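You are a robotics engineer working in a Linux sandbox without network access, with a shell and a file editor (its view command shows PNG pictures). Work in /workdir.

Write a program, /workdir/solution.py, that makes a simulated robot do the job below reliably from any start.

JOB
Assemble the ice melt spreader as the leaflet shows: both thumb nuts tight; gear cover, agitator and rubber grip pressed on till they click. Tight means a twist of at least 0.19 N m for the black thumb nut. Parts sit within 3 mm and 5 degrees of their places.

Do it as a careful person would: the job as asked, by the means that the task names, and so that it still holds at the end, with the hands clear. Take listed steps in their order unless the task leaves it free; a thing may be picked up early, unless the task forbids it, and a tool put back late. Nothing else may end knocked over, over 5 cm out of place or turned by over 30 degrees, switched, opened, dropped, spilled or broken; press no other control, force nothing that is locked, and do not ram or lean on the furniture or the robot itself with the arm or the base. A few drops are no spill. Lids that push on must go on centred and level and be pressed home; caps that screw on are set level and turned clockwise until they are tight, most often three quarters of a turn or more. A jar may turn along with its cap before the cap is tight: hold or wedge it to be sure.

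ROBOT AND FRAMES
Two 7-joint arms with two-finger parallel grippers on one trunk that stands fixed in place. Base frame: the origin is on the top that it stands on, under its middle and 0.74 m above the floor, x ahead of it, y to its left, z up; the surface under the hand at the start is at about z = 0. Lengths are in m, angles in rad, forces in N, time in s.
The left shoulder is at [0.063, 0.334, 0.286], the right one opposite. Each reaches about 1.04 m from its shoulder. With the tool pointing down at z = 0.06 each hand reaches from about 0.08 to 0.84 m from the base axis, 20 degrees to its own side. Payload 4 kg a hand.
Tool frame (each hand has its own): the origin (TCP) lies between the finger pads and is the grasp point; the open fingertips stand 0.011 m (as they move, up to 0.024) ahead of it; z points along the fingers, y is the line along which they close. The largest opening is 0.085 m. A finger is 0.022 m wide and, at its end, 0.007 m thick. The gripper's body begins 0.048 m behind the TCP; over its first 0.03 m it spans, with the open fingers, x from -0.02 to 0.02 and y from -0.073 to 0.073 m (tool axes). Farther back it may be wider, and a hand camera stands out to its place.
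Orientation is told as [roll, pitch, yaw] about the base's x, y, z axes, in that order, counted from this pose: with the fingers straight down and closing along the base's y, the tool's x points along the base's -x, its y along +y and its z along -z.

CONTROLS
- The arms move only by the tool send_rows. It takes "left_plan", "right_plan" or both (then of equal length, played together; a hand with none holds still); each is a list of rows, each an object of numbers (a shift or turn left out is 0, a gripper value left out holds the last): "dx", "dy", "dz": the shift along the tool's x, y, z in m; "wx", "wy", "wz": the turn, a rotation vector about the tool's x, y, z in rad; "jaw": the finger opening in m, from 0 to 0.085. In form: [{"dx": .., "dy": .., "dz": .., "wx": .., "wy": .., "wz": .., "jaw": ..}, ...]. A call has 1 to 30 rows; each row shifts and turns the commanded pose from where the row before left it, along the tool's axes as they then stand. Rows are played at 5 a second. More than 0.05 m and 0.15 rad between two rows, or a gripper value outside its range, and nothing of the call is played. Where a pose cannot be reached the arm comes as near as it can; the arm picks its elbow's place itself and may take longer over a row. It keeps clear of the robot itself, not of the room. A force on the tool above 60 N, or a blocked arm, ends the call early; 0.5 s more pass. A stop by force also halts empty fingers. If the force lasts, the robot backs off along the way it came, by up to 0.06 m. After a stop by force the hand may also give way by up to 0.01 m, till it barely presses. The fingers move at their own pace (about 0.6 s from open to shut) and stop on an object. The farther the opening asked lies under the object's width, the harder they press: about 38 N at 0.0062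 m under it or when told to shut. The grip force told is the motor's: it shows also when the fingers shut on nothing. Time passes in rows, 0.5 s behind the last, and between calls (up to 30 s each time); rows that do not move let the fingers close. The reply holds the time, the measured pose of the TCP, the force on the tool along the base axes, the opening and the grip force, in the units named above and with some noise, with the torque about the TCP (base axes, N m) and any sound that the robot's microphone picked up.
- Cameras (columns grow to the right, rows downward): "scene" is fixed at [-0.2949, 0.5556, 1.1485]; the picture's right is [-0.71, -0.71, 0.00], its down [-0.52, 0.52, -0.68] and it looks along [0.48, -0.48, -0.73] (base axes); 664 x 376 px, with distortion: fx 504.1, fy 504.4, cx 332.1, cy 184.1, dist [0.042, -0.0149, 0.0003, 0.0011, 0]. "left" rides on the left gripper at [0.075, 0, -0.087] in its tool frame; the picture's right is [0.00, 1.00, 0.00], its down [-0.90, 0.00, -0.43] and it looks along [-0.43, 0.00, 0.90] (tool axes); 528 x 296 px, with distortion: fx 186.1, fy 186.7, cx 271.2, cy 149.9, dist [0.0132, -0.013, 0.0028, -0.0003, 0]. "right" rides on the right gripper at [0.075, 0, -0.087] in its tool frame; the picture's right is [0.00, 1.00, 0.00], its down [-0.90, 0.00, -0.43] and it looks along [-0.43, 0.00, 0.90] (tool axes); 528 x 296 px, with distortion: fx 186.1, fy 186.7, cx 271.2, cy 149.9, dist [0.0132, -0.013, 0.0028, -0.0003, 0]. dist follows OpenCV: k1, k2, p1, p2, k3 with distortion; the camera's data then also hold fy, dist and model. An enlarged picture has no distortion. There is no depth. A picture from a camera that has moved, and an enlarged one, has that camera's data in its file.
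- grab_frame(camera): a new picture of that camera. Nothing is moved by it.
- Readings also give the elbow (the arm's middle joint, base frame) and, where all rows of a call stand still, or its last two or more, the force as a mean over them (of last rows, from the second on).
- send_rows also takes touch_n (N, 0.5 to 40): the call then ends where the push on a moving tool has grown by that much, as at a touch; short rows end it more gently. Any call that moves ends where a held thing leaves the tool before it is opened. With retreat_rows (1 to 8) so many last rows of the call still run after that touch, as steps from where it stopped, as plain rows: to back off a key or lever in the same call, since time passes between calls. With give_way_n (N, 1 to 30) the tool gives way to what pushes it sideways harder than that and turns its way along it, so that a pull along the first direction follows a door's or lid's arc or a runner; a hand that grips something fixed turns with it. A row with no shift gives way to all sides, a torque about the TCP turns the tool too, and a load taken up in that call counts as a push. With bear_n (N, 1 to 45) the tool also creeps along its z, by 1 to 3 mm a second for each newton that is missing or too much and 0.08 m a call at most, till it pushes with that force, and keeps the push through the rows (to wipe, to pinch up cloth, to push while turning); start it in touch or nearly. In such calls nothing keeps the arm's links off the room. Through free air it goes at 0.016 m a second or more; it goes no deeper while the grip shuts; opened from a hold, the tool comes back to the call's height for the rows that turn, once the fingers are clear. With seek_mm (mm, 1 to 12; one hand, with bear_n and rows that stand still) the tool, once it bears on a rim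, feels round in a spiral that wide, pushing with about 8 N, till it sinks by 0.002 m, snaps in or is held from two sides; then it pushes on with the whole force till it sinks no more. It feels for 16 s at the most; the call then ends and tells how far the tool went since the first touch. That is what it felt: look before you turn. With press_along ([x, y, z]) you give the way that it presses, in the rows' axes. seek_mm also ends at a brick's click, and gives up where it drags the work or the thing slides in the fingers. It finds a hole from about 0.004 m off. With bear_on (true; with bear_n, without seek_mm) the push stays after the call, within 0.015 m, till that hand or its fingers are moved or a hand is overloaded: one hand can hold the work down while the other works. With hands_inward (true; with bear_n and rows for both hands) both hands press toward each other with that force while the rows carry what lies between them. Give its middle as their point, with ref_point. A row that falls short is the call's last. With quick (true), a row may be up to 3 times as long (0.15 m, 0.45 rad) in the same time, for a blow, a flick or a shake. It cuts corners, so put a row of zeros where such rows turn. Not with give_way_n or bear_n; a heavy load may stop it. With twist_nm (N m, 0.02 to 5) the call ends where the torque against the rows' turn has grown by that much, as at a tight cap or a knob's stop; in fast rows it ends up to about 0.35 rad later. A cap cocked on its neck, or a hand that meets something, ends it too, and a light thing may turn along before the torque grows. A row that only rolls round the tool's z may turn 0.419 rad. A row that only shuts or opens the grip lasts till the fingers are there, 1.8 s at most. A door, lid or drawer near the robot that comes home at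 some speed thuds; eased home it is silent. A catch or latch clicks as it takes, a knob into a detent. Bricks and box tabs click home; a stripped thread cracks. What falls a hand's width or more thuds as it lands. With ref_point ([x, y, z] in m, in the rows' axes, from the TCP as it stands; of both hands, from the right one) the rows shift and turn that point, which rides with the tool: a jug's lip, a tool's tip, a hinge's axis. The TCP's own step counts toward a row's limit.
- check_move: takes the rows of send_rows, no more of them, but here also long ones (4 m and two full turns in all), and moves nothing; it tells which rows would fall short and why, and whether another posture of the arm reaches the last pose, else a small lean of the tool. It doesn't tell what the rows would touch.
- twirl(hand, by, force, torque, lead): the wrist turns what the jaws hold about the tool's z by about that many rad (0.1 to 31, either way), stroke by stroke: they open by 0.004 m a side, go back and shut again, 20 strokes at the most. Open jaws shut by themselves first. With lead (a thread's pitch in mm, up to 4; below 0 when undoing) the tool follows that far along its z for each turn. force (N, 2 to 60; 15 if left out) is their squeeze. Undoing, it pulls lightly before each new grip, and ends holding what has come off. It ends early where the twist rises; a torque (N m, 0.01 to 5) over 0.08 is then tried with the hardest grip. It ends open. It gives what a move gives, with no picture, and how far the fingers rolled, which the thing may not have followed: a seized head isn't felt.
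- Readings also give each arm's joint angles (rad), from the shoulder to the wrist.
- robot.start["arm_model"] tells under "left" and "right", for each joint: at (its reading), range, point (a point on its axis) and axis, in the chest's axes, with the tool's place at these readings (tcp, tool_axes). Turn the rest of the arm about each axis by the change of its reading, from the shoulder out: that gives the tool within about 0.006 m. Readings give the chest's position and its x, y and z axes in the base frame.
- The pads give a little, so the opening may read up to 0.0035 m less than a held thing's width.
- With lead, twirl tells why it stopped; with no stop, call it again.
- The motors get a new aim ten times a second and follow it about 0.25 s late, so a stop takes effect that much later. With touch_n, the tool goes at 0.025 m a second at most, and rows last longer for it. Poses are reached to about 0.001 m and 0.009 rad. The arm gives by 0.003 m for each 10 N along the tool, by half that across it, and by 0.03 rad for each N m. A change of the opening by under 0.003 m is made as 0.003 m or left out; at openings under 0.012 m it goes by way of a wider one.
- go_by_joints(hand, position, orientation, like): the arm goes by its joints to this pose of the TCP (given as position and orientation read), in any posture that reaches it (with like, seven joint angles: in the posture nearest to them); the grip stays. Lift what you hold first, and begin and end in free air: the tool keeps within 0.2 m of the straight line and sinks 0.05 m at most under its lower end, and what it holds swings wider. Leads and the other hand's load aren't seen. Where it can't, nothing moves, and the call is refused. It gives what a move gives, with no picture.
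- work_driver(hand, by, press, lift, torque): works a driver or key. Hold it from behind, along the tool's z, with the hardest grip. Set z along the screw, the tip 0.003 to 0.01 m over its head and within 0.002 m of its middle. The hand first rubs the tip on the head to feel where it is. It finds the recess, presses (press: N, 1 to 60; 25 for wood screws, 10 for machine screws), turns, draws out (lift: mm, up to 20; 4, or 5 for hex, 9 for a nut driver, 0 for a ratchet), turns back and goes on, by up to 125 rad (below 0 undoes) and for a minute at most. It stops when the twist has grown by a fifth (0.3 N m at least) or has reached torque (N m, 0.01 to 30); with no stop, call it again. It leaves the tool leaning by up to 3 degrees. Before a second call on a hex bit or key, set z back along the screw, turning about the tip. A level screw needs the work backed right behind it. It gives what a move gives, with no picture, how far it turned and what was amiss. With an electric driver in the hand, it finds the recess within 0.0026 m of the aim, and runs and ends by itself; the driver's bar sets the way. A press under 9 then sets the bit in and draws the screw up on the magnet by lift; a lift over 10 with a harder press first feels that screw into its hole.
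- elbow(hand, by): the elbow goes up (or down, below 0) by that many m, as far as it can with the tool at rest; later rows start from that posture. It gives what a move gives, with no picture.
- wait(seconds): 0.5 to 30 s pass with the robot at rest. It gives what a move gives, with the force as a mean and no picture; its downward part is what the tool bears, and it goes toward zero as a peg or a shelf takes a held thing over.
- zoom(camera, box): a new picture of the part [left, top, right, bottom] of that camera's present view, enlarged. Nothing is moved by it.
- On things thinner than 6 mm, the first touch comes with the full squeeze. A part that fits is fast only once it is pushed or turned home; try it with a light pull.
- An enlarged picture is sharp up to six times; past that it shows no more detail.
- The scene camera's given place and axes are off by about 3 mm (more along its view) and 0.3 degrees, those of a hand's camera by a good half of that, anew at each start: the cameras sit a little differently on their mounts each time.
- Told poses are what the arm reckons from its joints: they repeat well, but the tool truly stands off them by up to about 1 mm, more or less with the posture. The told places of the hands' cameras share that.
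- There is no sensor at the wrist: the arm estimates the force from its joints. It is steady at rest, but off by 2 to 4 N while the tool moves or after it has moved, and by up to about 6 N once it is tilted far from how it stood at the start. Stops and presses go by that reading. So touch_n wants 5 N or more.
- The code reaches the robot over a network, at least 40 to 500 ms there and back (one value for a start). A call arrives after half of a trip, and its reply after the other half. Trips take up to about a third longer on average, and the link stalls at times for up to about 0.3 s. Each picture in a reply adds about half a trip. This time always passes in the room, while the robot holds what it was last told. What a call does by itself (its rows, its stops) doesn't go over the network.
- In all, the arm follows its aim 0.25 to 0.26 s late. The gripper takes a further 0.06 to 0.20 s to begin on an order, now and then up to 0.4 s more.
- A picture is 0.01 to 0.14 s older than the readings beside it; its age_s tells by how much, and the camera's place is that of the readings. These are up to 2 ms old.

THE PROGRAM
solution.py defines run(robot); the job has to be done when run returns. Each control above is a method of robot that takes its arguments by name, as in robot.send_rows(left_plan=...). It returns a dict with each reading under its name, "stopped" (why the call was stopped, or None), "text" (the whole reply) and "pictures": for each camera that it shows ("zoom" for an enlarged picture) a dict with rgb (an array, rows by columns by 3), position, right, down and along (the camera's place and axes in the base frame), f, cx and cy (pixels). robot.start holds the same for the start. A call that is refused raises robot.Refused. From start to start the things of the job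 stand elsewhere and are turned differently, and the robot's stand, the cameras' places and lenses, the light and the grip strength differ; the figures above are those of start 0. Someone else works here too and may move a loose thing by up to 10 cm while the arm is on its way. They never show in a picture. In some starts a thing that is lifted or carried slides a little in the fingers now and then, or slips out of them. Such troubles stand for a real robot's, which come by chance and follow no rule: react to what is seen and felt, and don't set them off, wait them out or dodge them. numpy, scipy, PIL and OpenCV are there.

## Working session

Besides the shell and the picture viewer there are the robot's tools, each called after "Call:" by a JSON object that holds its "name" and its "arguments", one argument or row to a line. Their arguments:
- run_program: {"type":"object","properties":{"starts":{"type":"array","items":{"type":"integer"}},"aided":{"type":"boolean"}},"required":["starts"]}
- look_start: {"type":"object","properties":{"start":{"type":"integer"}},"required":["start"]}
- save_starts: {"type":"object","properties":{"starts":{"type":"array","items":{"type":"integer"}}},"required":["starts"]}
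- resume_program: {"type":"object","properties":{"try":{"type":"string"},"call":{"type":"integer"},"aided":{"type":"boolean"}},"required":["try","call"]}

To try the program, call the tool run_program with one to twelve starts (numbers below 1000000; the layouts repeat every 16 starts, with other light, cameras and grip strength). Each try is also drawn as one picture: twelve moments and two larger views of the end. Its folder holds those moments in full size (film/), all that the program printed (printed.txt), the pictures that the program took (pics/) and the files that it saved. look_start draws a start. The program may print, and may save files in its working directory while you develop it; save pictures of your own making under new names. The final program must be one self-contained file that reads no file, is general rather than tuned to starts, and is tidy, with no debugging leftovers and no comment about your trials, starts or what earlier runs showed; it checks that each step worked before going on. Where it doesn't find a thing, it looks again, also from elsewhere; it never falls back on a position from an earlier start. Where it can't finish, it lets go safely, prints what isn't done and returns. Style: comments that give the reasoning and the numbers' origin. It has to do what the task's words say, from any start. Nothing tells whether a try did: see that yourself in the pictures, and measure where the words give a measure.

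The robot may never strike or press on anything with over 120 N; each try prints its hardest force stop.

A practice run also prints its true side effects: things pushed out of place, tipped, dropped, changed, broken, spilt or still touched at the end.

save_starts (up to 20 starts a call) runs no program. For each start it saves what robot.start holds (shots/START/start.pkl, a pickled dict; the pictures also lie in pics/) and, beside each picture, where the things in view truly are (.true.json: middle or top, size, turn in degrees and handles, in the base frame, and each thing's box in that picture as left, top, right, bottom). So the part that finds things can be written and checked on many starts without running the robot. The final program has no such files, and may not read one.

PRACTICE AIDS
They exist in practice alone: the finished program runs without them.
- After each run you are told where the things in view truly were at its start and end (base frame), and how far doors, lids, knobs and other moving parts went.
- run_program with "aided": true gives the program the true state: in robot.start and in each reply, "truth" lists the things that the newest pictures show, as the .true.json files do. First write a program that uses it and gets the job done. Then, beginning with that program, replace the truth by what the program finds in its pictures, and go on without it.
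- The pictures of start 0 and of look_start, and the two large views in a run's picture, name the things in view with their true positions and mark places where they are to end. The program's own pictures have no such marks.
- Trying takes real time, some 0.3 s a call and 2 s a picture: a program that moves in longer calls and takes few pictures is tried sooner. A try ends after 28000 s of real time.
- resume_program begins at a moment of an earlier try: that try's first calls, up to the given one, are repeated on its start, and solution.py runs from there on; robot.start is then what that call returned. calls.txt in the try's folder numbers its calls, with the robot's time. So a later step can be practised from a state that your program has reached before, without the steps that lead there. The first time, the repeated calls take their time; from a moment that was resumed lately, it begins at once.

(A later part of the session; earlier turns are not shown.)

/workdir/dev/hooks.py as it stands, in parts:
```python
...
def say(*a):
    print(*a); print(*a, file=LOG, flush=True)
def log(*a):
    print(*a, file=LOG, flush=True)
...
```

Call:
{"name": "run_program", "arguments": {
  "starts": [207,208,211,220],
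  "aided": true
}}

```text
start 207: the program ran to its end; ended at 1685 s after 758 calls; force stops 0; side effects: none; picture: runs/034_start207/film.png
truly, at the start (base frame, m): spreader body middle [0.169, 0.162, 0.061], turned 121.0 degrees; gear spindle middle [0.404, 0.359, 0.064], turned -91.0 degrees; gear crank middle [0.274, -0.107, 0.025], turned 106.0 degrees; spinner disc middle [0.202, 0.586, 0.011], turned 117.0 degrees; hopper deck middle [0.471, 0.49, 0.009], turned -84.0 degrees; flow disc middle [0.368, 0.214, 0.01], turned -112.0 degrees; hopper middle [0.343, -0.313, 0.04], turned -72.0 degrees; lump sieve middle [0.062, -0.153, 0.012], turned -90.0 degrees; gear cover middle [0.177, 0.338, 0.018], turned 88.0 degrees; black thumb nut middle [0.224, 0.008, 0.008], turned -38.0 degrees; black thumb nut middle [0.204, 0.443, 0.008], turned 111.0 degrees; agitator middle [0.301, 0.109, 0.009], turned 124.0 degrees; rubber grip middle [0.31, -0.013, 0.015], turned 0.0 degrees; crank rest middle [0.41, -0.047, 0.027], turned -90.0 degrees; spreader leaflet middle [0.572, 0.15, 0.133], turned -92.0 degrees; spindle holder middle [0.404, 0.359, 0.008], turned -91.0 degrees
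truly, at the end (base frame, m): spreader body middle [0.168, 0.157, 0.061], turned 165.0 degrees; gear spindle middle [0.143, 0.163, 0.084], turned -15.0 degrees; gear crank middle [0.085, 0.179, 0.038], turned 164.0 degrees; spinner disc middle [0.142, 0.164, 0.097], turned -13.0 degrees; hopper deck middle [0.142, 0.163, 0.118], turned 165.0 degrees; flow disc middle [0.142, 0.164, 0.123], turned 166.0 degrees; hopper middle [0.143, 0.163, 0.154], turned -178.0 degrees; lump sieve middle [0.142, 0.162, 0.184], turned -45.0 degrees; gear cover middle [0.136, 0.165, 0.068], turned 165.0 degrees; black thumb nut middle [0.203, 0.188, 0.121], turned 127.0 degrees; black thumb nut middle [0.082, 0.139, 0.121], turned -8.0 degrees; agitator middle [0.142, 0.164, 0.142], turned 165.0 degrees; rubber grip middle [0.243, 0.136, 0.073], turned 6.0 degrees; spindle holder middle [0.404, 0.359, 0.008], turned -91.0 degrees; crank rest middle [0.41, -0.047, 0.027], turned -90.0 degrees
01 0.04 -0.03 0.04 0.01 0.18 0.20 0.21 0.22 0.25 0.35 0.18 0.16 0.23 0.23 0.30 0.41 0.39 Fz 5
checked -1.0 0.0 -1.0 rot -0.0 1.5 -0.1
== black thumb nut: detour by right, tilt 15 cost inf to 400 40
width 25.6 of 25.0
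== black thumb nut: right, tilt 0 cost 1.0
width 26.0 of 25.0
  8 touch h 7.8 off -0.2 0.5 rot -0.0 -0.0 -0.1
twirled 14.0 None h 6.8
twirled 14.0 None h 1.7
twirled 9.6 the twist at the wrist rose to the torqu h 0.6
idle 0.01 twists 0.10 0.12 0.01 -0.05 0.03 0.07 0.12 0.01 0.09 0.21 0.19 0.03 0.21 -0.01 -0.12 0.05 -0.11 0.01 0.04 0.14 0.23 0.16 0.21 0.17 0.32 0.35 0.26 0.26 0.21 0.46 Fz 4
checked 0.5 0.5 0.5 rot 1.5 0.7 0.2
== flow disc: right, tilt 0 cost 0.7
width 16.4 of 16.6
  28 free h 23.2 off 0.3 0.4 rot 0.2 -0.3 0.2
seat h 0.7 off -0.0 0.4 rot 0.1 -0.4 0.2
checked 0.5 -1.3 -0.6 rot -0.7 -0.9 1.3
== agitator: right, tilt 0 cost 0.1
width 16.8 of 16.8
  9 free h 4.0 off 0.1 -0.0 rot 0.1 0.2 -0.1
seat h 2.3 off 1.6 -0.5 rot 0.1 0.2 -0.1
pressed 20 True h 0.6 off 1.9 -0.8 rot -0.2 0.2 -0.1
checked -0.7 0.4 2.5 rot -0.4 -1.6 -0.1
Mishap: the agitator is not home.
== agitator: right, tilt 2 cost 0.5
width 16.4 of 16.8
seat h 1.9 off 0.8 -0.8 rot 0.4 2.2 0.3
checked -0.4 0.4 2.3 rot -1.0 -1.6 0.1
== rubber grip: left, tilt 35 cost 0.9
  flip 0.93 0.82 err 1 -0 1 yaw 0
  flip 0.92 0.83 err 1 -0 0 yaw 0
width 25.2 of 28.0
  83 free h 80.8 off 0.0 -0.1 rot -0.3 -0.1 0.2
  seen h 82.4 off 6.8 1.9 rot 1.6 -7.8 0.4
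  83 touch h 85.9 off 0.2 0.1 rot 0.1 0.1 0.2
  83 touch h 85.9 off 0.0 0.1 rot 0.1 0.1 0.2
  83 touch h 86.0 off -0.7 -0.5 rot -0.1 -0.4 -0.3
  seen h 85.4 off -8.2 -2.9 rot -2.2 7.2 -1.9
  83 touch h 81.4 off 0.4 -0.2 rot -0.2 0.4 0.1
  83 touch h 81.1 off -1.1 -0.6 rot -0.1 -0.2 -0.2
  83 touch h 81.0 off -0.3 -0.4 rot 0.1 0.3 -0.1
  seen h 81.3 off -0.1 -0.1 rot 0.5 -0.4 -2.8
  83 touch h 81.4 off 0.2 -0.0 rot -0.1 -0.3 0.2
  83 touch h 80.6 off -1.1 -0.8 rot 0.1 0.2 0.2
  83 touch h 80.4 off 0.6 -0.1 rot -0.1 0.0 -0.3
seat h 6.9 off -0.2 0.1 rot 0.2 0.1 -0.2
pressed 20 True h 1.3 off 0.0 0.7 rot 0.1 -0.1 -0.4
checked 0.9 1.2 0.1 rot 0.3 -1.7 0.2
== hopper: right, tilt 0 cost 0.2
width 3.2 of 3.0
  13 free h 8.4 off -0.2 0.4 rot 0.0 -0.3 -0.1
seat h 0.7 off -0.7 -0.1 rot -0.0 -0.3 -0.1
checked -0.0 -0.4 1.2 rot 0.1 0.3 0.0
== lump sieve: left, tilt 0 cost 1.4
width 17.6 of 16.0
  22 free h 16.7 off 0.5 0.4 rot -0.1 0.2 -0.2
seat h -0.7 off 0.5 1.0 rot -0.1 0.1 -0.2
checked -0.6 -0.9 -0.7 rot -0.1 0.0 -0.3
The spreader is assembled.

start 208: the program ran to its end; ended at 2049 s after 1058 calls; force stops 0; side effects: none; picture: runs/034_start208/film.png
truly, at the start (base frame, m): spreader body middle [0.309, -0.196, 0.061], turned -92.0 degrees; gear spindle middle [0.467, -0.07, 0.064], turned -58.0 degrees; gear crank middle [0.263, -0.377, 0.025], turned 137.0 degrees; spinner disc middle [0.167, 0.142, 0.011], turned 95.0 degrees; hopper deck middle [0.501, 0.118, 0.009], turned 27.0 degrees; flow disc middle [0.347, -0.012, 0.01], turned 160.0 degrees; hopper middle [0.523, -0.592, 0.04], turned 112.0 degrees; lump sieve middle [0.305, -0.511, 0.012], turned -122.0 degrees; gear cover middle [0.242, 0.029, 0.018], turned 12.0 degrees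; black thumb nut middle [0.502, -0.167, 0.008], turned 109.0 degrees; black thumb nut middle [0.139, -0.34, 0.008], turned -110.0 degrees; agitator middle [0.432, -0.142, 0.009], turned -160.0 degrees; rubber grip middle [0.216, -0.149, 0.015], turned -89.0 degrees; crank rest middle [0.46, -0.397, 0.027], turned -90.0 degrees; spindle holder middle [0.467, -0.07, 0.008], turned -58.0 degrees; spreader leaflet middle [0.633, -0.212, 0.133], turned -90.0 degrees
truly, at the end (base frame, m): spreader body middle [0.311, -0.201, 0.061], turned -99.0 degrees; gear crank middle [0.297, -0.285, 0.038], turned -99.0 degrees; spinner disc middle [0.306, -0.226, 0.097], turned -10.0 degrees; hopper deck middle [0.306, -0.227, 0.118], turned 80.0 degrees; flow disc middle [0.306, -0.226, 0.123], turned -96.0 degrees; hopper middle [0.307, -0.226, 0.154], turned -48.0 degrees; lump sieve middle [0.307, -0.226, 0.184], turned -66.0 degrees; gear cover middle [0.305, -0.233, 0.068], turned -100.0 degrees; black thumb nut middle [0.275, -0.168, 0.121], turned -171.0 degrees; black thumb nut middle [0.337, -0.284, 0.121], turned 54.0 degrees; agitator middle [0.306, -0.226, 0.142], turned 80.0 degrees; rubber grip middle [0.323, -0.124, 0.073], turned 6.0 degrees; spindle holder middle [0.467, -0.07, 0.008], turned -58.0 degrees; crank rest middle [0.46, -0.397, 0.027], turned -90.0 degrees; spreader leaflet middle [0.633, -0.212, 0.133], turned -90.0 degrees
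 -0.02 -0.06 -0.05 -0.01 -0.25 -0.03 0.07 -0.04 0.15 0.16 Fz 2
twirled 0.0 the twist at the wrist rose to the torqu h 0.9
idle -0.13 twists 0.34 0.29 0.21 0.15 0.19 0.10 0.13 0.12 0.18 0.29 0.22 0.20 0.32 0.28 0.30 0.18 0.25 0.20 0.29 0.38 0.47 Fz 5
checked 0.2 0.1 1.1 rot -0.3 -1.1 -0.0
== black thumb nut: detour by left, tilt 30 cost inf to 440 40
width 25.6 of 25.0
== black thumb nut: left, tilt 0 cost 1.5
width 25.6 of 25.0
  8 free h 6.5 off 0.1 0.3 rot -0.1 -0.2 -0.2
twirled 14.0 None h 6.7
twirled 14.0 None h 2.8
twirled 9.3 the twist at the wrist rose to the torqu h 3.0
twirled 0.0 the twist at the wrist rose to the torqu h 2.9
twirled 0.0 the twist at the wrist rose to the torqu h 2.8
twirled 0.0 the twist at the wrist rose to the torqu h 2.3
twirled 0.0 the twist at the wrist rose to the torqu h 1.7
idle -0.12 twists 0.17 0.18 0.02 0.06 0.08 0.13 0.28 0.15 0.05 0.07 0.12 0.06 0.16 0.22 0.19 0.24 0.33 0.35 0.39 Fz 4
checked 0.4 -0.1 1.4 rot 0.2 -2.5 -0.2
== flow disc: left, tilt 0 cost 0.8
width 16.3 of 16.6
  28 free h 23.4 off 0.4 0.0 rot -0.1 0.0 -0.2
seat h -0.9 off 0.9 0.2 rot -0.1 -0.0 -0.2
checked -0.2 -1.3 -1.9 rot -0.7 1.2 3.6
== agitator: left, tilt 0 cost 0.3
width 16.3 of 16.8
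  9 free h 4.4 off -0.1 0.0 rot -0.2 -0.1 0.0
seat h 2.3 off 1.0 0.2 rot -0.0 -0.1 0.0
pressed 20 True h 1.0 off 0.2 -0.1 rot 0.2 -0.1 0.0
checked -0.3 0.4 0.6 rot -1.1 -1.9 0.1
  grip 0.94 err -9 -0 1 yaw 0
== rubber grip: detour by left, tilt 10 cost inf to 443 41
  flip 0.84 0.77 err -9 -1 -0 yaw 0
  flip 0.89 0.80 err -9 -1 -0 yaw 1
width 25.3 of 28.0
Mishap: the rubber grip has slipped out.
  grip 0.87 err 5 124 -1 yaw 163
== rubber grip: right, tilt 45 cost 1.5
  flip 0.88 0.78 err 6 123 -0 yaw 163
  flip 0.86 0.79 err 6 123 0 yaw 163
width 24.8 of 28.0
  83 touch h 81.2 off -0.7 0.2 rot 0.0 0.2 0.2
  seen h 80.6 off 0.0 -0.0 rot 0.0 -0.1 -0.3
  83 touch h 80.5 off 0.2 -0.0 rot -0.0 -0.1 -0.3
seat h 71.8 off 0.4 0.3 rot -0.4 0.0 -0.4
pressed 20 False h 1.6 off 1.1 2.0 rot -0.0 0.0 -0.1
pressed 34 True h 0.0 off 1.3 2.4 rot 0.3 -0.5 -0.3
checked 0.6 0.6 0.1 rot 0.3 -0.5 0.0
== hopper: right, tilt 0 cost 0.1
width 2.9 of 3.0
  13 free h 7.9 off 0.1 0.1 rot 0.2 0.0 -0.1
seat h -1.4 off -0.0 0.6 rot 0.0 -0.1 -0.1
checked 0.8 -0.3 -0.1 rot -0.2 0.0 -0.0
== lump sieve: right, tilt 15 cost 1.1
width 17.9 of 16.0
  22 free h 17.3 off -0.1 0.1 rot 0.2 0.0 0.0
seat h -1.0 off -0.3 -0.1 rot 0.2 0.0 0.0
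checked 0.3 0.2 -0.4 rot -0.1 -0.3 3.4
The spreader is assembled.

start 211: the program ran to its end; ended at 1181 s after 530 calls; force stops 0; side effects: spread gate is still touched; picture: runs/034_start211/film.png
truly, at the start (base frame, m): spreader body middle [0.379, 0.228, 0.061], turned 114.0 degrees; gear spindle middle [0.451, 0.389, 0.064], turned -85.0 degrees; gear crank middle [0.385, -0.115, 0.025], turned 107.0 degrees; spinner disc middle [0.228, 0.533, 0.011], turned 73.0 degrees; hopper deck middle [0.403, 0.622, 0.009], turned 61.0 degrees; flow disc middle [0.299, 0.38, 0.01], turned -178.0 degrees; hopper middle [0.623, -0.199, 0.04], turned -109.0 degrees; lump sieve middle [0.221, -0.289, 0.012], turned -26.0 degrees; gear cover middle [0.149, 0.178, 0.018], turned 155.0 degrees; black thumb nut middle [0.152, -0.002, 0.008], turned 133.0 degrees; black thumb nut middle [0.211, 0.319, 0.008], turned 116.0 degrees; agitator middle [0.519, 0.053, 0.009], turned 11.0 degrees; rubber grip middle [0.481, -0.264, 0.015], turned -5.0 degrees; spindle holder middle [0.451, 0.389, 0.008], turned -85.0 degrees; crank rest middle [0.51, -0.047, 0.027], turned -90.0 degrees; spreader leaflet middle [0.671, 0.138, 0.133], turned -90.0 degrees
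truly, at the end (base frame, m): spreader body middle [0.366, 0.238, 0.061], turned 80.0 degrees; gear spindle middle [0.371, 0.264, 0.084], turned -128.0 degrees; gear crank middle [0.381, 0.323, 0.038], turned 80.0 degrees; spinner disc middle [0.37, 0.264, 0.097], turned -3.0 degrees; hopper deck middle [0.371, 0.264, 0.118], turned 80.0 degrees; flow disc middle [0.296, 0.367, 0.256], turned 179.0 degrees; hopper middle [0.623, -0.199, 0.04], turned -109.0 degrees; lump sieve middle [0.221, -0.289, 0.012], turned -26.0 degrees; gear cover middle [0.372, 0.271, 0.068], turned 80.0 degrees; black thumb nut middle [0.401, 0.206, 0.121], turned -113.0 degrees; black thumb nut middle [0.34, 0.322, 0.121], turned 125.0 degrees; agitator middle [0.519, 0.053, 0.009], turned 11.0 degrees; rubber grip middle [0.481, -0.264, 0.015], turned -5.0 degrees; spindle holder middle [0.451, 0.388, 0.008], turned -85.0 degrees
f 0.1 0.3 rot -0.1 -1.1 0.1
checked -0.2 -0.3 0.3 rot 0.3 0.2 0.1
== spinner disc: left, tilt 15 cost 1.4
Mishap: the spinner disc is not where it was.
  disc 0.94 err -23 74 0 yaw 0
== spinner disc: left, tilt 0 cost 1.4
width 19.1 of 20.0
  56 free h 51.4 off 0.4 0.3 rot 0.2 0.0 0.1
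seat h -0.4 off 0.8 -0.2 rot 0.2 0.0 0.1
checked -0.1 0.6 -0.2 rot -0.6 0.2 -0.3
== hopper deck: left, tilt 0 cost 0.4
width 57.2 of 57.0
  32 free h 27.0 off -0.3 -0.0 rot 0.0 -0.1 0.1
  12 free h 6.9 off -0.6 0.1 rot 0.0 -0.1 0.1
seat h 0.0 off -0.7 -0.3 rot -0.1 -0.1 -0.0
checked 0.4 -0.8 0.0 rot 0.3 -0.5 0.1
== black thumb nut: left, tilt 0 cost 1.3
width 25.2 of 25.0
  8 touch h 6.8 off -0.3 0.1 rot 0.0 0.1 0.1
twirled 14.0 None h 6.2
twirled 14.0 None h 4.2
twirled 9.8 the twist at the wrist rose to the torqu h 0.2
idle 0.07 twists -0.08 0.05 0.21 0.23 0.25 0.13 0.14 0.19 0.16 0.04 0.03 0.06 0.07 -0.11 0.04 -0.07 -0.04 0.28 0.21 0.12 0.04 0.38 0.45 0.31 0.19 0.41 Fz 6
checked -0.0 -0.3 1.1 rot -0.7 -2.0 -0.0
== black thumb nut: right, tilt 0 cost 2.2
width 25.9 of 25.0
  8 free h 5.2 off -0.0 0.1 rot -0.0 0.2 0.1
twirled 14.0 None h 5.1
twirled 14.0 None h 3.9
twirled 9.8 the twist at the wrist rose to the torqu h 2.2
twirled 0.0 the twist at the wrist rose to the torqu h 0.5
idle 0.02 twists 0.11 0.04 0.05 0.03 0.09 0.11 0.12 0.14 0.19 0.20 0.14 0.10 0.15 0.03 0.16 0.14 0.15 0.29 0.25 0.26 0.16 0.30 0.22 0.24 0.16 0.25 0.18 -0.04 -0.04 0.11 0.05 0.10 0.09 -0.01 0.15 0.13 0.14 0.27 0.29 0.36 0.43 Fz 4
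checked 1.0 -0.1 1.4 rot -1.7 -1.5 0.1
== flow disc: right, tilt 15 cost 2.2
width 16.6 of 16.6
Mishap: the right arm refused go_by_joints: it found no way there; nothing moved.
Mishap: the right arm refused go_by_joints: it found no way there; nothing moved.
Mishap: the right arm refused go_by_joints: it found no way there; nothing moved.
Mishap: the right arm refused go_by_joints: it found no way there; nothing moved.
Mishap: the right arm refused go_by_joints: it found no way there; nothing moved.
Mishap: the right arm refused go_by_joints: it found no way there; nothing moved.
Mishap: the right arm refused go_by_joints: it found no way there; nothing moved.
Mishap: the right arm refused go_by_joints: it found no way there; nothing moved.
Mishap: the right arm refused go_by_joints: it found no way there; nothing moved.
Given up, as the right arm refused go_by_joints: it found no way there; nothing moved. Not fitted: flow disc, agitator, rubber grip, hopper, lump sieve.

start 220: the program ran to its end; ended at 1520 s after 952 calls; force stops 0; side effects: none; picture: runs/034_start220/film.png
truly, at the start (base frame, m): spreader body middle [0.262, -0.124, 0.061], turned 66.0 degrees; gear spindle middle [0.166, 0.037, 0.064], turned -53.0 degrees; gear crank middle [0.296, -0.457, 0.025], turned -139.0 degrees; spinner disc middle [0.061, 0.172, 0.011], turned 125.0 degrees; hopper deck middle [0.237, 0.298, 0.009], turned -156.0 degrees; flow disc middle [0.407, -0.193, 0.01], turned -153.0 degrees; hopper middle [0.695, -0.384, 0.04], turned -156.0 degrees; lump sieve middle [0.525, -0.469, 0.012], turned -64.0 degrees; gear cover middle [0.098, -0.09, 0.018], turned 134.0 degrees; black thumb nut middle [0.171, -0.347, 0.008], turned -178.0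 degrees; black thumb nut middle [0.404, -0.039, 0.008], turned 116.0 degrees; agitator middle [0.283, -0.282, 0.009], turned -91.0 degrees; rubber grip middle [0.461, -0.349, 0.015], turned -118.0 degrees; spreader leaflet middle [0.523, 0.06, 0.133], turned -44.0 degrees; crank rest middle [0.535, -0.168, 0.027], turned -45.0 degrees
truly, at the end (base frame, m): spreader body middle [0.262, -0.124, 0.061], turned 66.0 degrees; gear spindle middle [0.273, -0.1, 0.084], turned 96.0 degrees; gear crank middle [0.724, -0.221, 0.013], turned 53.0 degrees; spinner disc middle [0.061, 0.172, 0.011], turned 125.0 degrees; hopper deck middle [0.237, 0.298, 0.009], turned -156.0 degrees; flow disc middle [0.407, -0.193, 0.01], turned -153.0 degrees; hopper middle [0.695, -0.384, 0.04], turned -156.0 degrees; lump sieve middle [0.525, -0.469, 0.012], turned -64.0 degrees; gear cover middle [0.098, -0.09, 0.018], turned 134.0 degrees; black thumb nut middle [0.171, -0.347, 0.008], turned -178.0 degrees; black thumb nut middle [0.404, -0.039, 0.008], turned 116.0 degrees; agitator middle [0.283, -0.282, 0.009], turned -91.0 degrees; rubber grip middle [0.461, -0.349, 0.015], turned -118.0 degrees; crank rest middle [0.535, -0.168, 0.027], turned -45.0 degrees; spreader leaflet middle [0.523, 0.06, 0.133], turned -44.0 degrees
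 to 405 -312
Mishap: the gear crank is not where it was.
  rest 0.85 err -0 0 -0 yaw -0
  crank 0.55 err 416 238 14 yaw -158
  deck 0.89 err 1 0 -0 yaw 0
  disc 0.87 err 2 1 1 yaw -1
  disc 0.93 err -1 1 0 yaw 1
  agitator 0.84 err -0 0 0 yaw -0
  nut 0.80 err -1 -0 0 yaw 0
  nut 0.78 err -2 0 0 yaw 0
  hopper 0.89 err -0 1 -1 yaw 0
  sieve 0.74 err 0 2 0 yaw 0
  crank 0.61 err 415 245 11 yaw -154
  rest 0.90 err -1 1 -0 yaw -0
  grip 0.86 err -0 0 1 yaw 0
  crank 0.64 err 415 249 12 yaw -154
  cover 0.90 err -1 1 -0 yaw -0
  crank 0.59 err 416 239 -1 yaw -149
Mishap: the gear crank is not to be found.
  crank 0.57 err 416 244 9 yaw -152
  rest 0.86 err -0 1 -0 yaw -0
  crank 0.61 err 408 249 15 yaw -158
  crank 0.59 err 417 239 -3 yaw -148
  deck 0.85 err 1 1 0 yaw 0
  disc 0.89 err 2 0 1 yaw -1
  hopper 0.86 err -0 -0 -0 yaw 0
  sieve 0.85 err 0 -1 -0 yaw -0
  rest 0.90 err -0 -0 -0 yaw 0
  grip 0.88 err -0 -2 1 yaw 180
  disc 0.97 err -0 -1 -1 yaw -0
  agitator 0.63 err -0 -1 -0 yaw 48
  nut 0.64 err -2 -2 -0 yaw 0
  nut 0.64 err -1 -2 -0 yaw 0
  crank 0.55 err 19 168 13 yaw -60
  agitator 0.86 err 0 -1 0 yaw -0
  nut 0.74 err -1 -2 0 yaw 0
  cover 0.92 err -1 -1 0 yaw -0
  nut 0.76 err -1 -1 0 yaw 0
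  crank 0.64 err 424 235 -4 yaw -143
Mishap: the gear crank is not to be found.
  rest 0.93 err 0 -0 -0 yaw 0
  deck 0.85 err 1 1 0 yaw -0
  disc 0.92 err 2 0 1 yaw -1
  hopper 0.91 err 0 0 -1 yaw 0
  sieve 0.86 err 1 1 -0 yaw 0
  crank 0.57 err 424 239 15 yaw -157
  rest 0.85 err -0 0 -0 yaw -0
  grip 0.87 err -0 -1 1 yaw 0
  disc 0.96 err -0 0 -0 yaw -0
  agitator 0.87 err 0 -0 0 yaw -0
  nut 0.70 err -1 -1 -0 yaw 0
  crank 0.69 err 416 249 10 yaw -153
  cover 0.90 err -1 1 0 yaw -0
  nut 0.82 err -1 1 0 yaw 0
== gear crank: detour by left, tilt 29 cost 6.3 to 323 -346
Mishap: the gear crank is not where it was.
  crank 0.56 err 429 238 12 yaw -135
  rest 0.88 err -0 1 -0 yaw -0
  crank 0.61 err 412 252 13 yaw -157
  crank 0.66 err 421 237 -2 yaw -140
== gear crank: detour by right, tilt 3 cost 6.7 to 372 -276
Mishap: the gear crank is not where it was.
  rest 0.89 err -0 1 0 yaw -0
  crank 0.57 err 423 237 -11 yaw -142
  crank 0.66 err 415 250 12 yaw -153
== gear crank: detour by left, tilt 29 cost 6.7 to 323 -346
Mishap: the gear crank is not where it was.
Given up, as the gear crank is not where it was. Not fitted: gear crank, gear cover, spinner disc, hopper deck, black thumb nut, black thumb nut, flow disc, agitator, rubber grip, hopper, lump sieve.
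```

```bash
cd /workdir && sed -i 's/    print(\*a); print(\*a, file=LOG, flush=True)/    print(*a, file=LOG, flush=True)/' dev/hooks.py; grep -n -B14 -A3 -m1 MISHAP runs/034_start220/log.txt | cut -c1-260; echo; grep -n -B12 -A12 -m1 'MISHAP the right' runs/034_start211/log.txt | cut -c1-260; tail -3 runs/034_start211/calls.txt | cut -c1-400
```

```text
76-  [58] t71 l send_rows {'touch_n': 8} p 273.3 -101.0 155.0 F -1 2 0 Tz 0.01 w 8.0  
77-  [59] t73 l send_rows {'touch_n': 8} p 273.1 -99.7 154.8 F 0 2 3 Tz 0.03 w 8.0  
78-  [60] t74 l send_rows {'touch_n': 8} p 272.6 -100.4 155.8 F -0 1 0 Tz 0.07 w 8.0  
79-  [61] t76 l send_rows {'touch_n': 8} p 273.3 -100.9 155.0 F -0 1 1 Tz -0.01 w 8.0  
80-  [62] t78 l send_rows {'touch_n': 6} p 273.5 -100.9 147.6 F -1 0 -0 Tz 0.06 w 8.0  
81-  10 free h 4.8 off -0.4 -0.6 rot 0.1 0.2 -0.0
82-  [63] t80 l send_rows {'touch_n': 6} p 273.3 -101.3 143.2 F -0 1 1 Tz 0.06 w 8.0 stopped in row 7 (left hand): TOUCH 
83-seat h 0.4 off -0.0 -0.5 rot 0.2 -0.1 -0.0
84-  [64] t82 l send_rows  p 273.8 -100.5 143.2 F -1 1 1 Tz 0.04 w 14.4  
85-  [65] t83 l send_rows  p 273.0 -100.5 153.3 F -1 -0 -0 Tz -0.12 w 14.4  
86-  [66] t84 l send_rows  p 273.1 -100.4 203.3 F 1 1 -0 Tz -0.08 w 14.4  
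87-n37 body s0.85 d 0.0 -0.3 -0.2 r 0.1 -0.1 0.0
88-n38 check s0.99 d -0.5 -1.3 3.5 r 0.1 0.1 -0.1
89-checked 0.9 -1.0 3.5 rot -0.0 0.2 -0.1
90:MISHAP the gear spindle is not home Traceback (most recent call last):
91-  File "solution.py", line 2049, in fit
92-    return self.install(part)
93-           ~~~~~~~~~~~~^^^^^^

536-  [493] t1138 r go_by_joints  p 297.7 379.6 125.2 F -1 0 1 Tz 0.02 w 85.3  
537-  [494] t1140 r send_rows  p 297.7 379.6 125.1 F -1 0 1 Tz 0.02 w 34.6  
538-n122 flow disc s0.94 d -1.8 -0.2 0.3 r -0.1 -0.0 1.5
539-  [497] t1145 r send_rows {'touch_n': 8} p 296.9 379.2 70.4 F 0 -1 0 Tz 0.16 w 34.6  
540-n123 flow disc s0.91 d -0.1 0.1 0.3 r -0.0 0.1 -0.3
541-  [499] t1148 r send_rows {'touch_n': 8} p 296.6 379.3 35.2 F 0 0 0 Tz 0.13 w 34.6  
542-n124 flow disc s0.91 d -0.9 -0.1 0.8 r 0.1 -0.0 1.6
543-  [501] t1150 r send_rows  p 296.6 379.4 35.5 F -0 0 1 Tz 0.05 w 16.6  
544-width 16.6 of 16.6
545-n125 gripped s0.92 d -0.1 -0.2 0.0 r -0.0 -0.2 -0.6
546-  [504] t1154 r send_rows  p 296.3 379.3 55.9 F -1 -0 -0 Tz -0.02 w 16.6  
547-  [505] t1155 r send_rows  p 296.5 379.3 125.3 F -0 1 -2 Tz -0.08 w 16.6  
548:MISHAP the right arm refused go_by_joints: it found no way there; nothing moved Traceback (most recent call last):
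549-  File "solution.py", line 2049, in fit
550-    return self.install(part)
551-           ~~~~~~~~~~~~^^^^^^
552-  File "solution.py", line 2012, in install
553-    self.put_in(hand, part, seat)
554-    ~~~~~~~~~~~^^^^^^^^^^^^^^^^^^
555-  File "solution.py", line 1848, in put_in
556-    self.bring(hand, part, seat)
557-    ~~~~~~~~~~^^^^^^^^^^^^^^^^^^
558-  File "solution.py", line 1789, in bring
559-    hand.travel(self.viewpoint(hand, part, seat), [self.body.pose @ seat @ inv(hand.hold)])
560-    ~~~~~~~~~~~^^^^^^^^^^^^^^^^^^^^^^^^^^^^^^^^^^^^^^^^^^^^^^^^^^^^^^^^^^^^^^^^^^^^^^^^^^^^
518 1176.9 s send_rows
519 1178.3 s send_rows
520 1179.8 s wait
```

```bash
cd /workdir && cat > dev/lg.sh <<'E'
#!/bin/bash
# lg.sh START [from to]: the newest log of a start without tracebacks
f=$(ls -d /workdir/runs/*_start$1 | tail -1)/log.txt
grep -v -E '^  File|^    [a-z~^ ]|^<run_path>|^$|^During|^Traceback|^[a-zA-Z_.<>]*(Refused|Trouble|Askew)' $f | sed 's/ Traceback.*//; s/send_rows/sr/; s/go_by_joints/gbj/; s/touch_n/tn/' | cut -c1-${W:-170}
E
chmod +x dev/lg.sh; dev/lg.sh 220 | grep -n -A26 '== gear crank' | head -60
```

```text
396:== gear crank: detour by right, tilt 12 cost inf to 680 -218
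397-  [376] t600 r gbj  p 340.4 -307.7 166.1 F 1 -2 -0 Tz -0.13 w 85.1  
398-  [377] t608 r gbj  p 255.6 -486.8 136.5 F 1 -2 -2 Tz -0.11 w 85.1  
399-  [378] t610 r sr  p 255.5 -486.7 136.4 F 1 -2 -1 Tz -0.11 w 32.9  
400-n111 gear crank s0.20 d 11.7 -15.7 0.0 r -0.7 -1.0 11.9
401-MISHAP the gear crank is not where it was
402-  [381] t613 r sr  p 255.5 -486.7 136.4 F 1 -2 -1 Tz -0.11 w 40.9  
403-  [382] t615 r sr  p 255.7 -486.5 176.8 F 0 -0 -2 Tz -0.23 w 40.9  
404-  [383] t616 r sr  p 255.2 -487.2 216.8 F 2 -1 -3 Tz -0.08 w 40.9  
405-  [384] t618 r sr  p 255.3 -487.2 216.8 F 1 -1 -3 Tz -0.11 w 85.1  
406-n112 scan s0.00 d 0.0 0.0 0.0 r 0.0 0.0 0.0
407-n113 find crank rest s0.29 d 0.0 0.0 0.0 r 0.0 0.0 0.0
408-  rest 0.29 err -491 584 -0 yaw -34
409-n114 scan s0.00 d 0.0 0.0 0.0 r 0.0 0.0 0.0
410-n115 find gear crank s0.82 d 0.0 0.0 0.0 r 0.0 0.0 0.0
411-  crank 0.82 err -1 -0 -1 yaw 0
412:== gear crank: detour by right, tilt 11 cost 3.9 to 610 -206
413-  [391] t634 r gbj  p 280.9 -469.5 142.4 F 2 0 -2 Tz -0.15 w 85.1  
414-  [392] t636 r sr  p 281.0 -469.5 142.5 F 2 0 -2 Tz -0.14 w 32.5  
415-n116 gear crank s0.86 d 0.7 0.7 3.3 r 1.3 -0.7 0.0
416-  [395] t641 r sr {'tn': 8} p 281.2 -469.6 89.0 F 2 -0 -0 Tz -0.04 w 32.5  
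417-n117 gear crank s0.85 d 0.3 0.3 1.6 r 0.3 -0.4 -0.0
418-  [397] t645 r sr {'tn': 8} p 280.6 -469.4 54.9 F 2 -1 -0 Tz -0.02 w 32.5  
419-n118 gear crank s0.82 d -0.1 -0.1 -0.3 r -0.2 0.0 -0.0
420-  [399] t647 r sr  p 280.6 -469.3 54.9 F 2 -1 0 Tz 0.02 w 14.1  
421-width 14.1 of 14.5
422-n119 gripped s0.76 d 0.1 0.2 0.1 r -0.0 -0.1 0.3
423-  [402] t650 r sr  p 280.6 -469.5 74.8 F 1 2 -1 Tz -0.15 w 14.1  
424-  [403] t652 r sr  p 280.4 -469.5 145.3 F -0 -1 -2 Tz -0.18 w 14.1  
425-  [404] t656 r gbj  p 654.2 -255.2 141.9 F 1 -1 -2 Tz -0.12 w 14.1  
426-n120 hold s0.79 d -0.1 0.2 0.5 r 0.2 -0.4 0.2
427-  [407] t662 r sr {'tn': 8} p 653.7 -256.1 67.5 F 0 -1 -2 Tz -0.08 w 14.1  
428-  [408] t665 r sr {'tn': 6} p 653.9 -256.4 57.2 F 0 -1 -2 Tz -0.02 w 14.1 stopped in row 11 (right hand): TOUCH 
429-  [409] t666 r sr  p 654.2 -256.4 57.5 F 0 -1 -1 Tz -0.01 w 30.0  
430-  [410] t668 r sr  p 652.3 -256.8 147.1 F -0 -1 -1 Tz -0.10 w 30.0  
431:== gear crank: right, tilt 1 cost 2.5
432-  [411] t678 r gbj  p 656.0 -259.5 141.0 F 2 -1 -2 Tz 0.03 w 30.0  
433-  [412] t679 r sr  p 656.0 -259.5 140.8 F 2 -1 -2 Tz 0.04 w 33.3  
434-n121 gear crank s0.87 d 2.3 -1.8 0.1 r -0.3 -0.7 -0.0
435-  [415] t684 r sr {'tn': 8} p 657.8 -261.0 87.1 F 1 1 -1 Tz -0.03 w 33.3  
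436-n122 gear crank s0.88 d 0.0 -0.1 0.2 r -0.1 -0.2 0.1
437-  [417] t688 r sr {'tn': 8} p 658.5 -261.0 53.3 F 2 -0 -1 Tz -0.05 w 33.3  
438-n123 gear crank s0.87 d -0.2 -0.3 0.2 r -0.4 0.4 0.2
439-  [419] t690 r sr  p 658.5 -261.0 53.2 F 2 -0 -1 Tz -0.07 w 14.1  
440-width 14.1 of 14.5
441-n124 gripped s0.85 d -0.1 0.2 -0.1 r -0.2 -0.1 -0.1
442-  [422] t694 r sr  p 657.9 -261.2 73.3 F 3 -0 -2 Tz -0.20 w 14.1  
443-  [423] t695 r sr  p 657.4 -261.5 143.8 F 2 -1 -0 Tz -0.09 w 14.1  
444-  [424] t697 r gbj  p 646.5 -240.8 145.3 F 1 1 -1 Tz -0.11 w 6.1 stopped (right hand): the held thing left the tool 
445-MISHAP the gear crank has slipped out
446-  [426] t699 r sr  p 647.1 -242.7 145.2 F 1 -1 -0 Tz -0.08 w 14.1  
447-  [427] t701 r sr  p 647.4 -242.8 185.6 F -1 -0 -2 Tz -0.21 w 14.1  
448-  [428] t703 r sr  p 647.6 -242.9 225.8 F -0 1 -2 Tz -0.18 w 14.1  
449-  [429] t705 r sr  p 647.7 -243.2 225.9 F -0 1 -2 Tz -0.19 w 85.1  
450-n125 scan s0.00 d 0.0 0.0 0.0 r 0.0 0.0 0.0
451-n126 scan s0.00 d 0.0 0.0 0.0 r 0.0 0.0 0.0
452-n127 find gear crank s0.54 d 0.0 0.0 0.0 r 0.0 0.0 0.0
453-  crank 0.54 err 424 240 12 yaw -140
454-n128 find crank rest s0.92 d 0.0 0.0 0.0 r 0.0 0.0 0.0
455-  rest 0.92 err 0 0 -0 yaw -0
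```

```bash
cd /workdir && dev/lg.sh 220 | sed -n '1,395p' | grep -E '^[A-Za-z=]|^  [a-z]' | grep -v '^n[0-9]' | head -90; python3 dev/show.py 220 2 1 127 111 114 112
```

```text
leaflet 0.56 err -3 -1 0 yaw 0
  body 0.36 err 460 -265 0 yaw 89
  hopper 0.85 err -1 1 0 yaw 0
  sieve 0.79 err -0 -1 -1 yaw 0
  spindle 0.49 err 237 -76 -5 yaw -14
  spindle 0.22 err 144 232 -5 yaw 5
  cover 0.34 err 361 -253 0 yaw 56
  rest 0.92 err -0 0 -1 yaw 0
  grip 0.88 err -1 -1 0 yaw 0
  holder 0.21 405 -197 7 yaw 21
  disc 0.96 err -0 0 0 yaw -0
  nut 0.75 err -1 0 1 yaw 0
  nut 0.29 err -106 323 0 yaw 0
  crank 0.47 err -7 137 15 yaw -124
  crank 0.65 err -68 -45 -1 yaw 167
  cover 0.17 err 228 -345 0 yaw -154
  agitator 0.60 err -22 -205 -0 yaw -67
  agitator 0.84 err -0 0 -0 yaw -1
lookout left 150 -120 300 0
  body 0.80 err -0 -0 -1 yaw -0
  deck 0.90 err -0 1 -1 yaw -0
  cover 0.86 err -1 -0 -1 yaw -0
  disc 0.82 err 0 -1 0 yaw -1
  holder 0.94 165 37 8 yaw 37
  nut 0.73 err -1 0 0 yaw 0
  spindle 0.92 err -1 -0 1 yaw -0
== gear spindle: left, tilt 0 cost 0.3
width 8.0 of 8.0
seat h 0.4 off -0.0 -0.5 rot 0.2 -0.1 -0.0
checked 0.9 -1.0 3.5 rot -0.0 0.2 -0.1
MISHAP the gear spindle is not home
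== gear spindle: left, tilt 0 cost 0.4
width 8.0 of 8.0
seat h 3.1 off -0.4 -0.5 rot 0.1 -0.1 -0.2
checked 0.4 -0.8 3.7 rot 0.0 0.2 -0.0
MISHAP the gear spindle is not home
== gear spindle: right, tilt 0 cost 0.7
width 8.0 of 8.0
seat h 2.0 off -0.2 0.2 rot -0.2 0.1 0.1
checked -0.5 -0.4 2.9 rot -0.2 -0.2 0.1
MISHAP the gear spindle is not home
== gear spindle: left, tilt 0 cost 0.8
width 8.0 of 8.0
seat h 2.4 off 0.0 -0.1 rot 0.0 -0.1 0.0
checked 0.4 -0.9 3.5 rot -0.0 0.2 0.0
MISHAP the gear spindle is not home
== gear spindle: right, tilt 0 cost 1.1
width 8.0 of 8.0
seat h 2.2 off -0.2 0.5 rot -0.1 -0.3 0.1
checked -0.7 -0.2 2.5 rot -0.2 -0.2 0.2
MISHAP the gear spindle is not home
== gear spindle: left, tilt 0 cost 1.2
width 8.0 of 8.0
seat h 2.8 off -0.1 -0.2 rot -0.0 -0.2 0.1
checked 0.3 -0.8 3.4 rot -0.0 0.2 0.0
MISHAP the gear spindle is not home
== gear spindle: right, tilt 0 cost 1.5
width 8.0 of 8.0
seat h 1.5 off 0.0 -0.1 rot -0.1 -0.1 0.2
checked -0.4 -0.3 2.5 rot -0.2 -0.2 0.1
MISHAP the gear spindle is not home
== gear spindle: left, tilt 0 cost 1.6
width 8.0 of 8.0
seat h 3.2 off -0.1 -0.4 rot -0.1 0.2 -0.0
checked 0.4 -0.8 3.2 rot -0.1 0.1 0.1
MISHAP the gear spindle is not home
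== gear spindle: right, tilt 0 cost 1.9
width 8.0 of 8.0
seat h 2.0 off 0.1 0.1 rot -0.0 0.0 0.0
checked -0.6 -0.1 2.4 rot -0.3 -0.2 0.0
```

View /tmp/a.png

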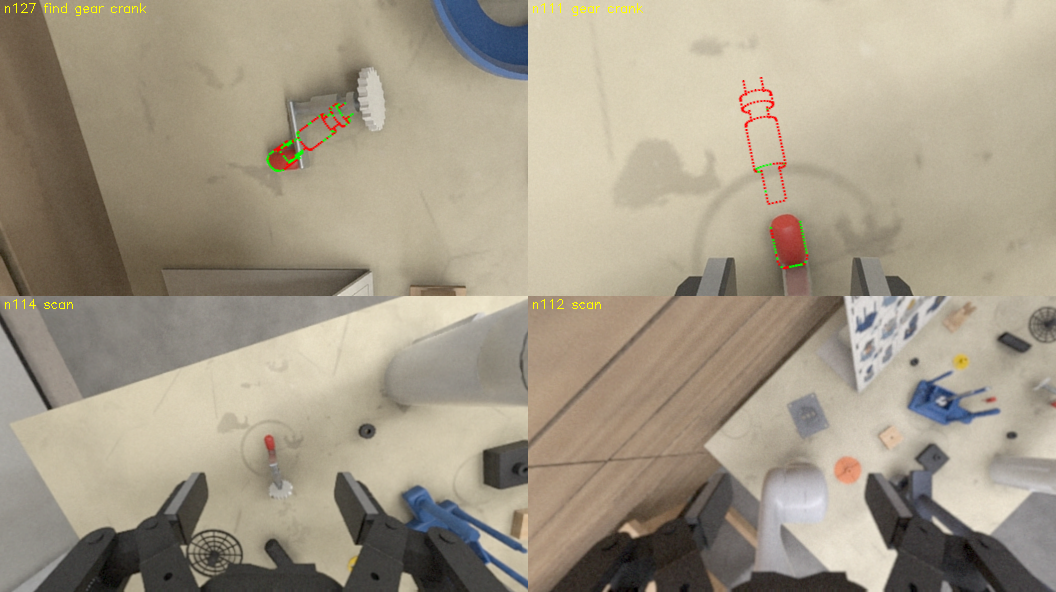

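```bash
cd /workdir && dev/lg.sh 208 | grep -B8 -A1 'slipped out' | cut -c1-140; for s in 207 208 211 220; do echo == $s; dev/lg.sh $s | grep -E 'SLID|MISHAP' | sort | uniq -c | sort -rn | head -8; done; dev/lg.sh 207 | grep -A42 '== rubber grip' | tail -34 | cut -c1-130
```

```text
n89 gripped s0.91 d -0.0 0.0 -0.0 r -0.1 -0.2 0.0
  [269] t425 l sr  p 236.5 28.7 49.4 F -0 0 -0 Tz -0.13 w 68.5  
  [270] t426 l sr  p 237.3 28.6 119.3 F 1 0 -1 Tz 0.10 w 68.5  
  [271] t428 r gbj  p 303.0 -315.9 164.9 F -0 1 -0 Tz -0.20 w 85.1  
  [272] t432 r gbj  p 278.8 -300.4 353.4 F -0 -0 -0 Tz -0.20 w 85.1  
  [273] t436 r gbj  p 112.4 -328.8 491.6 F -0 -1 -2 Tz 0.03 w 85.1  
  [274] t438 l gbj  p 236.9 29.2 229.6 F 1 0 0 Tz -0.09 w 68.5  
  [275] t442 l gbj  p 207.2 -42.3 178.2 F 0 1 -1 Tz -0.02 w 59.2 stopped (left hand): the held thing left the tool {'heard': 'thud'}
MISHAP the gear cover has slipped out
  [277] t444 l sr  p 207.4 -42.3 178.1 F 0 1 -1 Tz -0.03 w 67.2  
--
  flip 0.89 0.80 err -9 -1 -0 yaw 1
  [916] t1803 l sr {'tn': 8} p 206.8 -145.9 28.2 F -1 -0 0 Tz -0.14 w 46.1  
n255 rubber grip s0.87 d -0.0 0.1 0.6 r 0.3 0.0 0.0
  [918] t1805 l sr  p 206.9 -145.8 28.8 F -1 1 1 Tz -0.14 w 25.3  
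width 25.3 of 28.0
n256 gripped s0.85 d 0.1 0.1 -0.0 r 0.0 0.0 -0.0
  [921] t1808 l sr  p 206.9 -145.8 48.3 F -1 0 -0 Tz -0.05 w 25.3  
  [922] t1810 l sr  p 206.8 -145.4 118.3 F -1 1 0 Tz -0.21 w 18.9 stopped in row 3 (left hand): the held thing left the tool 
MISHAP the rubber grip has slipped out
  [924] t1812 l sr  p 206.8 -145.4 118.3 F -1 1 0 Tz -0.23 w 26.9  
== 207
      1 n164 hold SLID s0.83 d 5.5 -0.2 -5.2 r 1.4 7.8 1.3
      1 n162 hold SLID s0.86 d -5.5 -0.3 4.9 r 0.1 -7.4 -0.3
      1 MISHAP the agitator is not home
== 208
      3 MISHAP the gear spindle is not home
      1 MISHAP the rubber grip has slipped out
      1 MISHAP the gear cover is not to be found
      1 MISHAP the gear cover has slipped out
== 211
      9 MISHAP the right arm refused gbj: it found no way there; nothing moved
      1 MISHAP the spinner disc is not where it was
== 220
      8 MISHAP the gear spindle is not home
      5 MISHAP the gear crank is not where it was
      3 MISHAP the gear crank is not to be found
      1 MISHAP the gear crank has slipped out
n155 rubber grip s0.92 d -0.0 -0.1 -0.2 r 0.0 0.2 0.1
  flip 0.92 0.83 err 1 -0 0 yaw 0
  [602] t1408 l sr {'tn': 8} p 330.2 -12.9 29.0 F 0 0 3 Tz 0.07 w 46.4  
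n156 rubber grip s0.95 d -0.1 0.1 0.1 r 0.0 0.0 -0.1
  [604] t1410 l sr  p 330.2 -13.2 29.3 F 1 -1 2 Tz -0.07 w 25.2  
width 25.2 of 28.0
n157 gripped s0.65 d 0.2 -0.1 0.5 r 0.1 -0.3 -0.1
  [607] t1413 l sr  p 330.3 -13.1 49.7 F -2 0 2 Tz -0.12 w 25.2  
  [608] t1415 l sr  p 329.7 -13.0 119.7 F -0 -1 0 Tz -0.14 w 25.2  
  [609] t1425 l gbj  p 257.5 137.0 243.2 F 0 -1 1 Tz -0.22 w 25.2  
  [610] t1426 l gbj  p 257.3 137.2 192.8 F -1 -0 2 Tz -0.14 w 25.2  
n158 hold s0.73 d 0.1 -0.4 -0.4 r 0.4 0.4 0.0
n159 body s0.79 d -0.1 -0.7 0.4 r 0.0 0.1 0.2
  [615] t1432 l sr {'tn': 8} p 258.3 137.8 188.1 F -1 0 2 Tz 0.02 w 25.2  
n160 body s0.77 d -0.1 -0.5 0.5 r -0.1 0.2 0.2
  [618] t1436 l sr {'tn': 8} p 258.5 137.8 178.1 F -0 0 1 Tz -0.05 w 25.2  
  [619] t1438 l sr {'tn': 8} p 257.8 137.0 179.1 F -2 0 2 Tz 0.02 w 25.2  
  [620] t1440 l sr {'tn': 6} p 258.2 137.0 173.8 F -1 1 4 Tz -0.10 w 25.2  
  83 free h 80.8 off 0.0 -0.1 rot -0.3 -0.1 0.2
n161 body s0.84 d -0.4 -0.4 0.1 r -0.1 0.0 0.3
n162 hold SLID s0.86 d -5.5 -0.3 4.9 r 0.1 -7.4 -0.3
  seen h 82.4 off 6.8 1.9 rot 1.6 -7.8 0.4
  [625] t1446 l sr {'tn': 8} p 256.7 137.0 180.6 F -0 1 0 Tz -0.07 w 25.2  
  [626] t1448 l sr {'tn': 8} p 256.8 136.9 179.6 F -0 -1 2 Tz -0.17 w 25.2  
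  [627] t1450 l sr {'tn': 8} p 256.1 137.6 179.7 F 0 -0 1 Tz -0.10 w 25.2  
  [628] t1451 l sr {'tn': 6} p 256.1 137.6 179.7 F -0 0 2 Tz -0.09 w 25.2 stopped in row 3 (left hand): TOUCH 
  83 touch h 85.9 off 0.2 0.1 rot 0.1 0.1 0.2
  [629] t1452 l sr {'tn': 8} p 256.2 137.6 179.7 F -0 0 2 Tz -0.08 w 25.2  
  [630] t1454 l sr {'tn': 6} p 256.3 137.6 179.7 F 0 -0 4 Tz -0.18 w 25.2 stopped in row 5 (left hand): TOUCH 
  83 touch h 85.9 off 0.0 0.1 rot 0.1 0.1 0.2
  [631] t1456 l sr {'tn': 8} p 256.4 137.5 179.5 F -0 -1 3 Tz -0.18 w 25.2  
  [632] t1457 l sr {'tn': 8} p 257.5 137.5 179.6 F -0 -1 6 Tz -0.14 w 25.2  
  [633] t1459 l sr {'tn': 6} p 257.6 137.5 179.7 F -1 -1 5 Tz -0.19 w 25.2 stopped in row 6 (left hand): TOUCH 
  83 touch h 86.0 off -0.7 -0.5 rot -0.1 -0.4 -0.3
```

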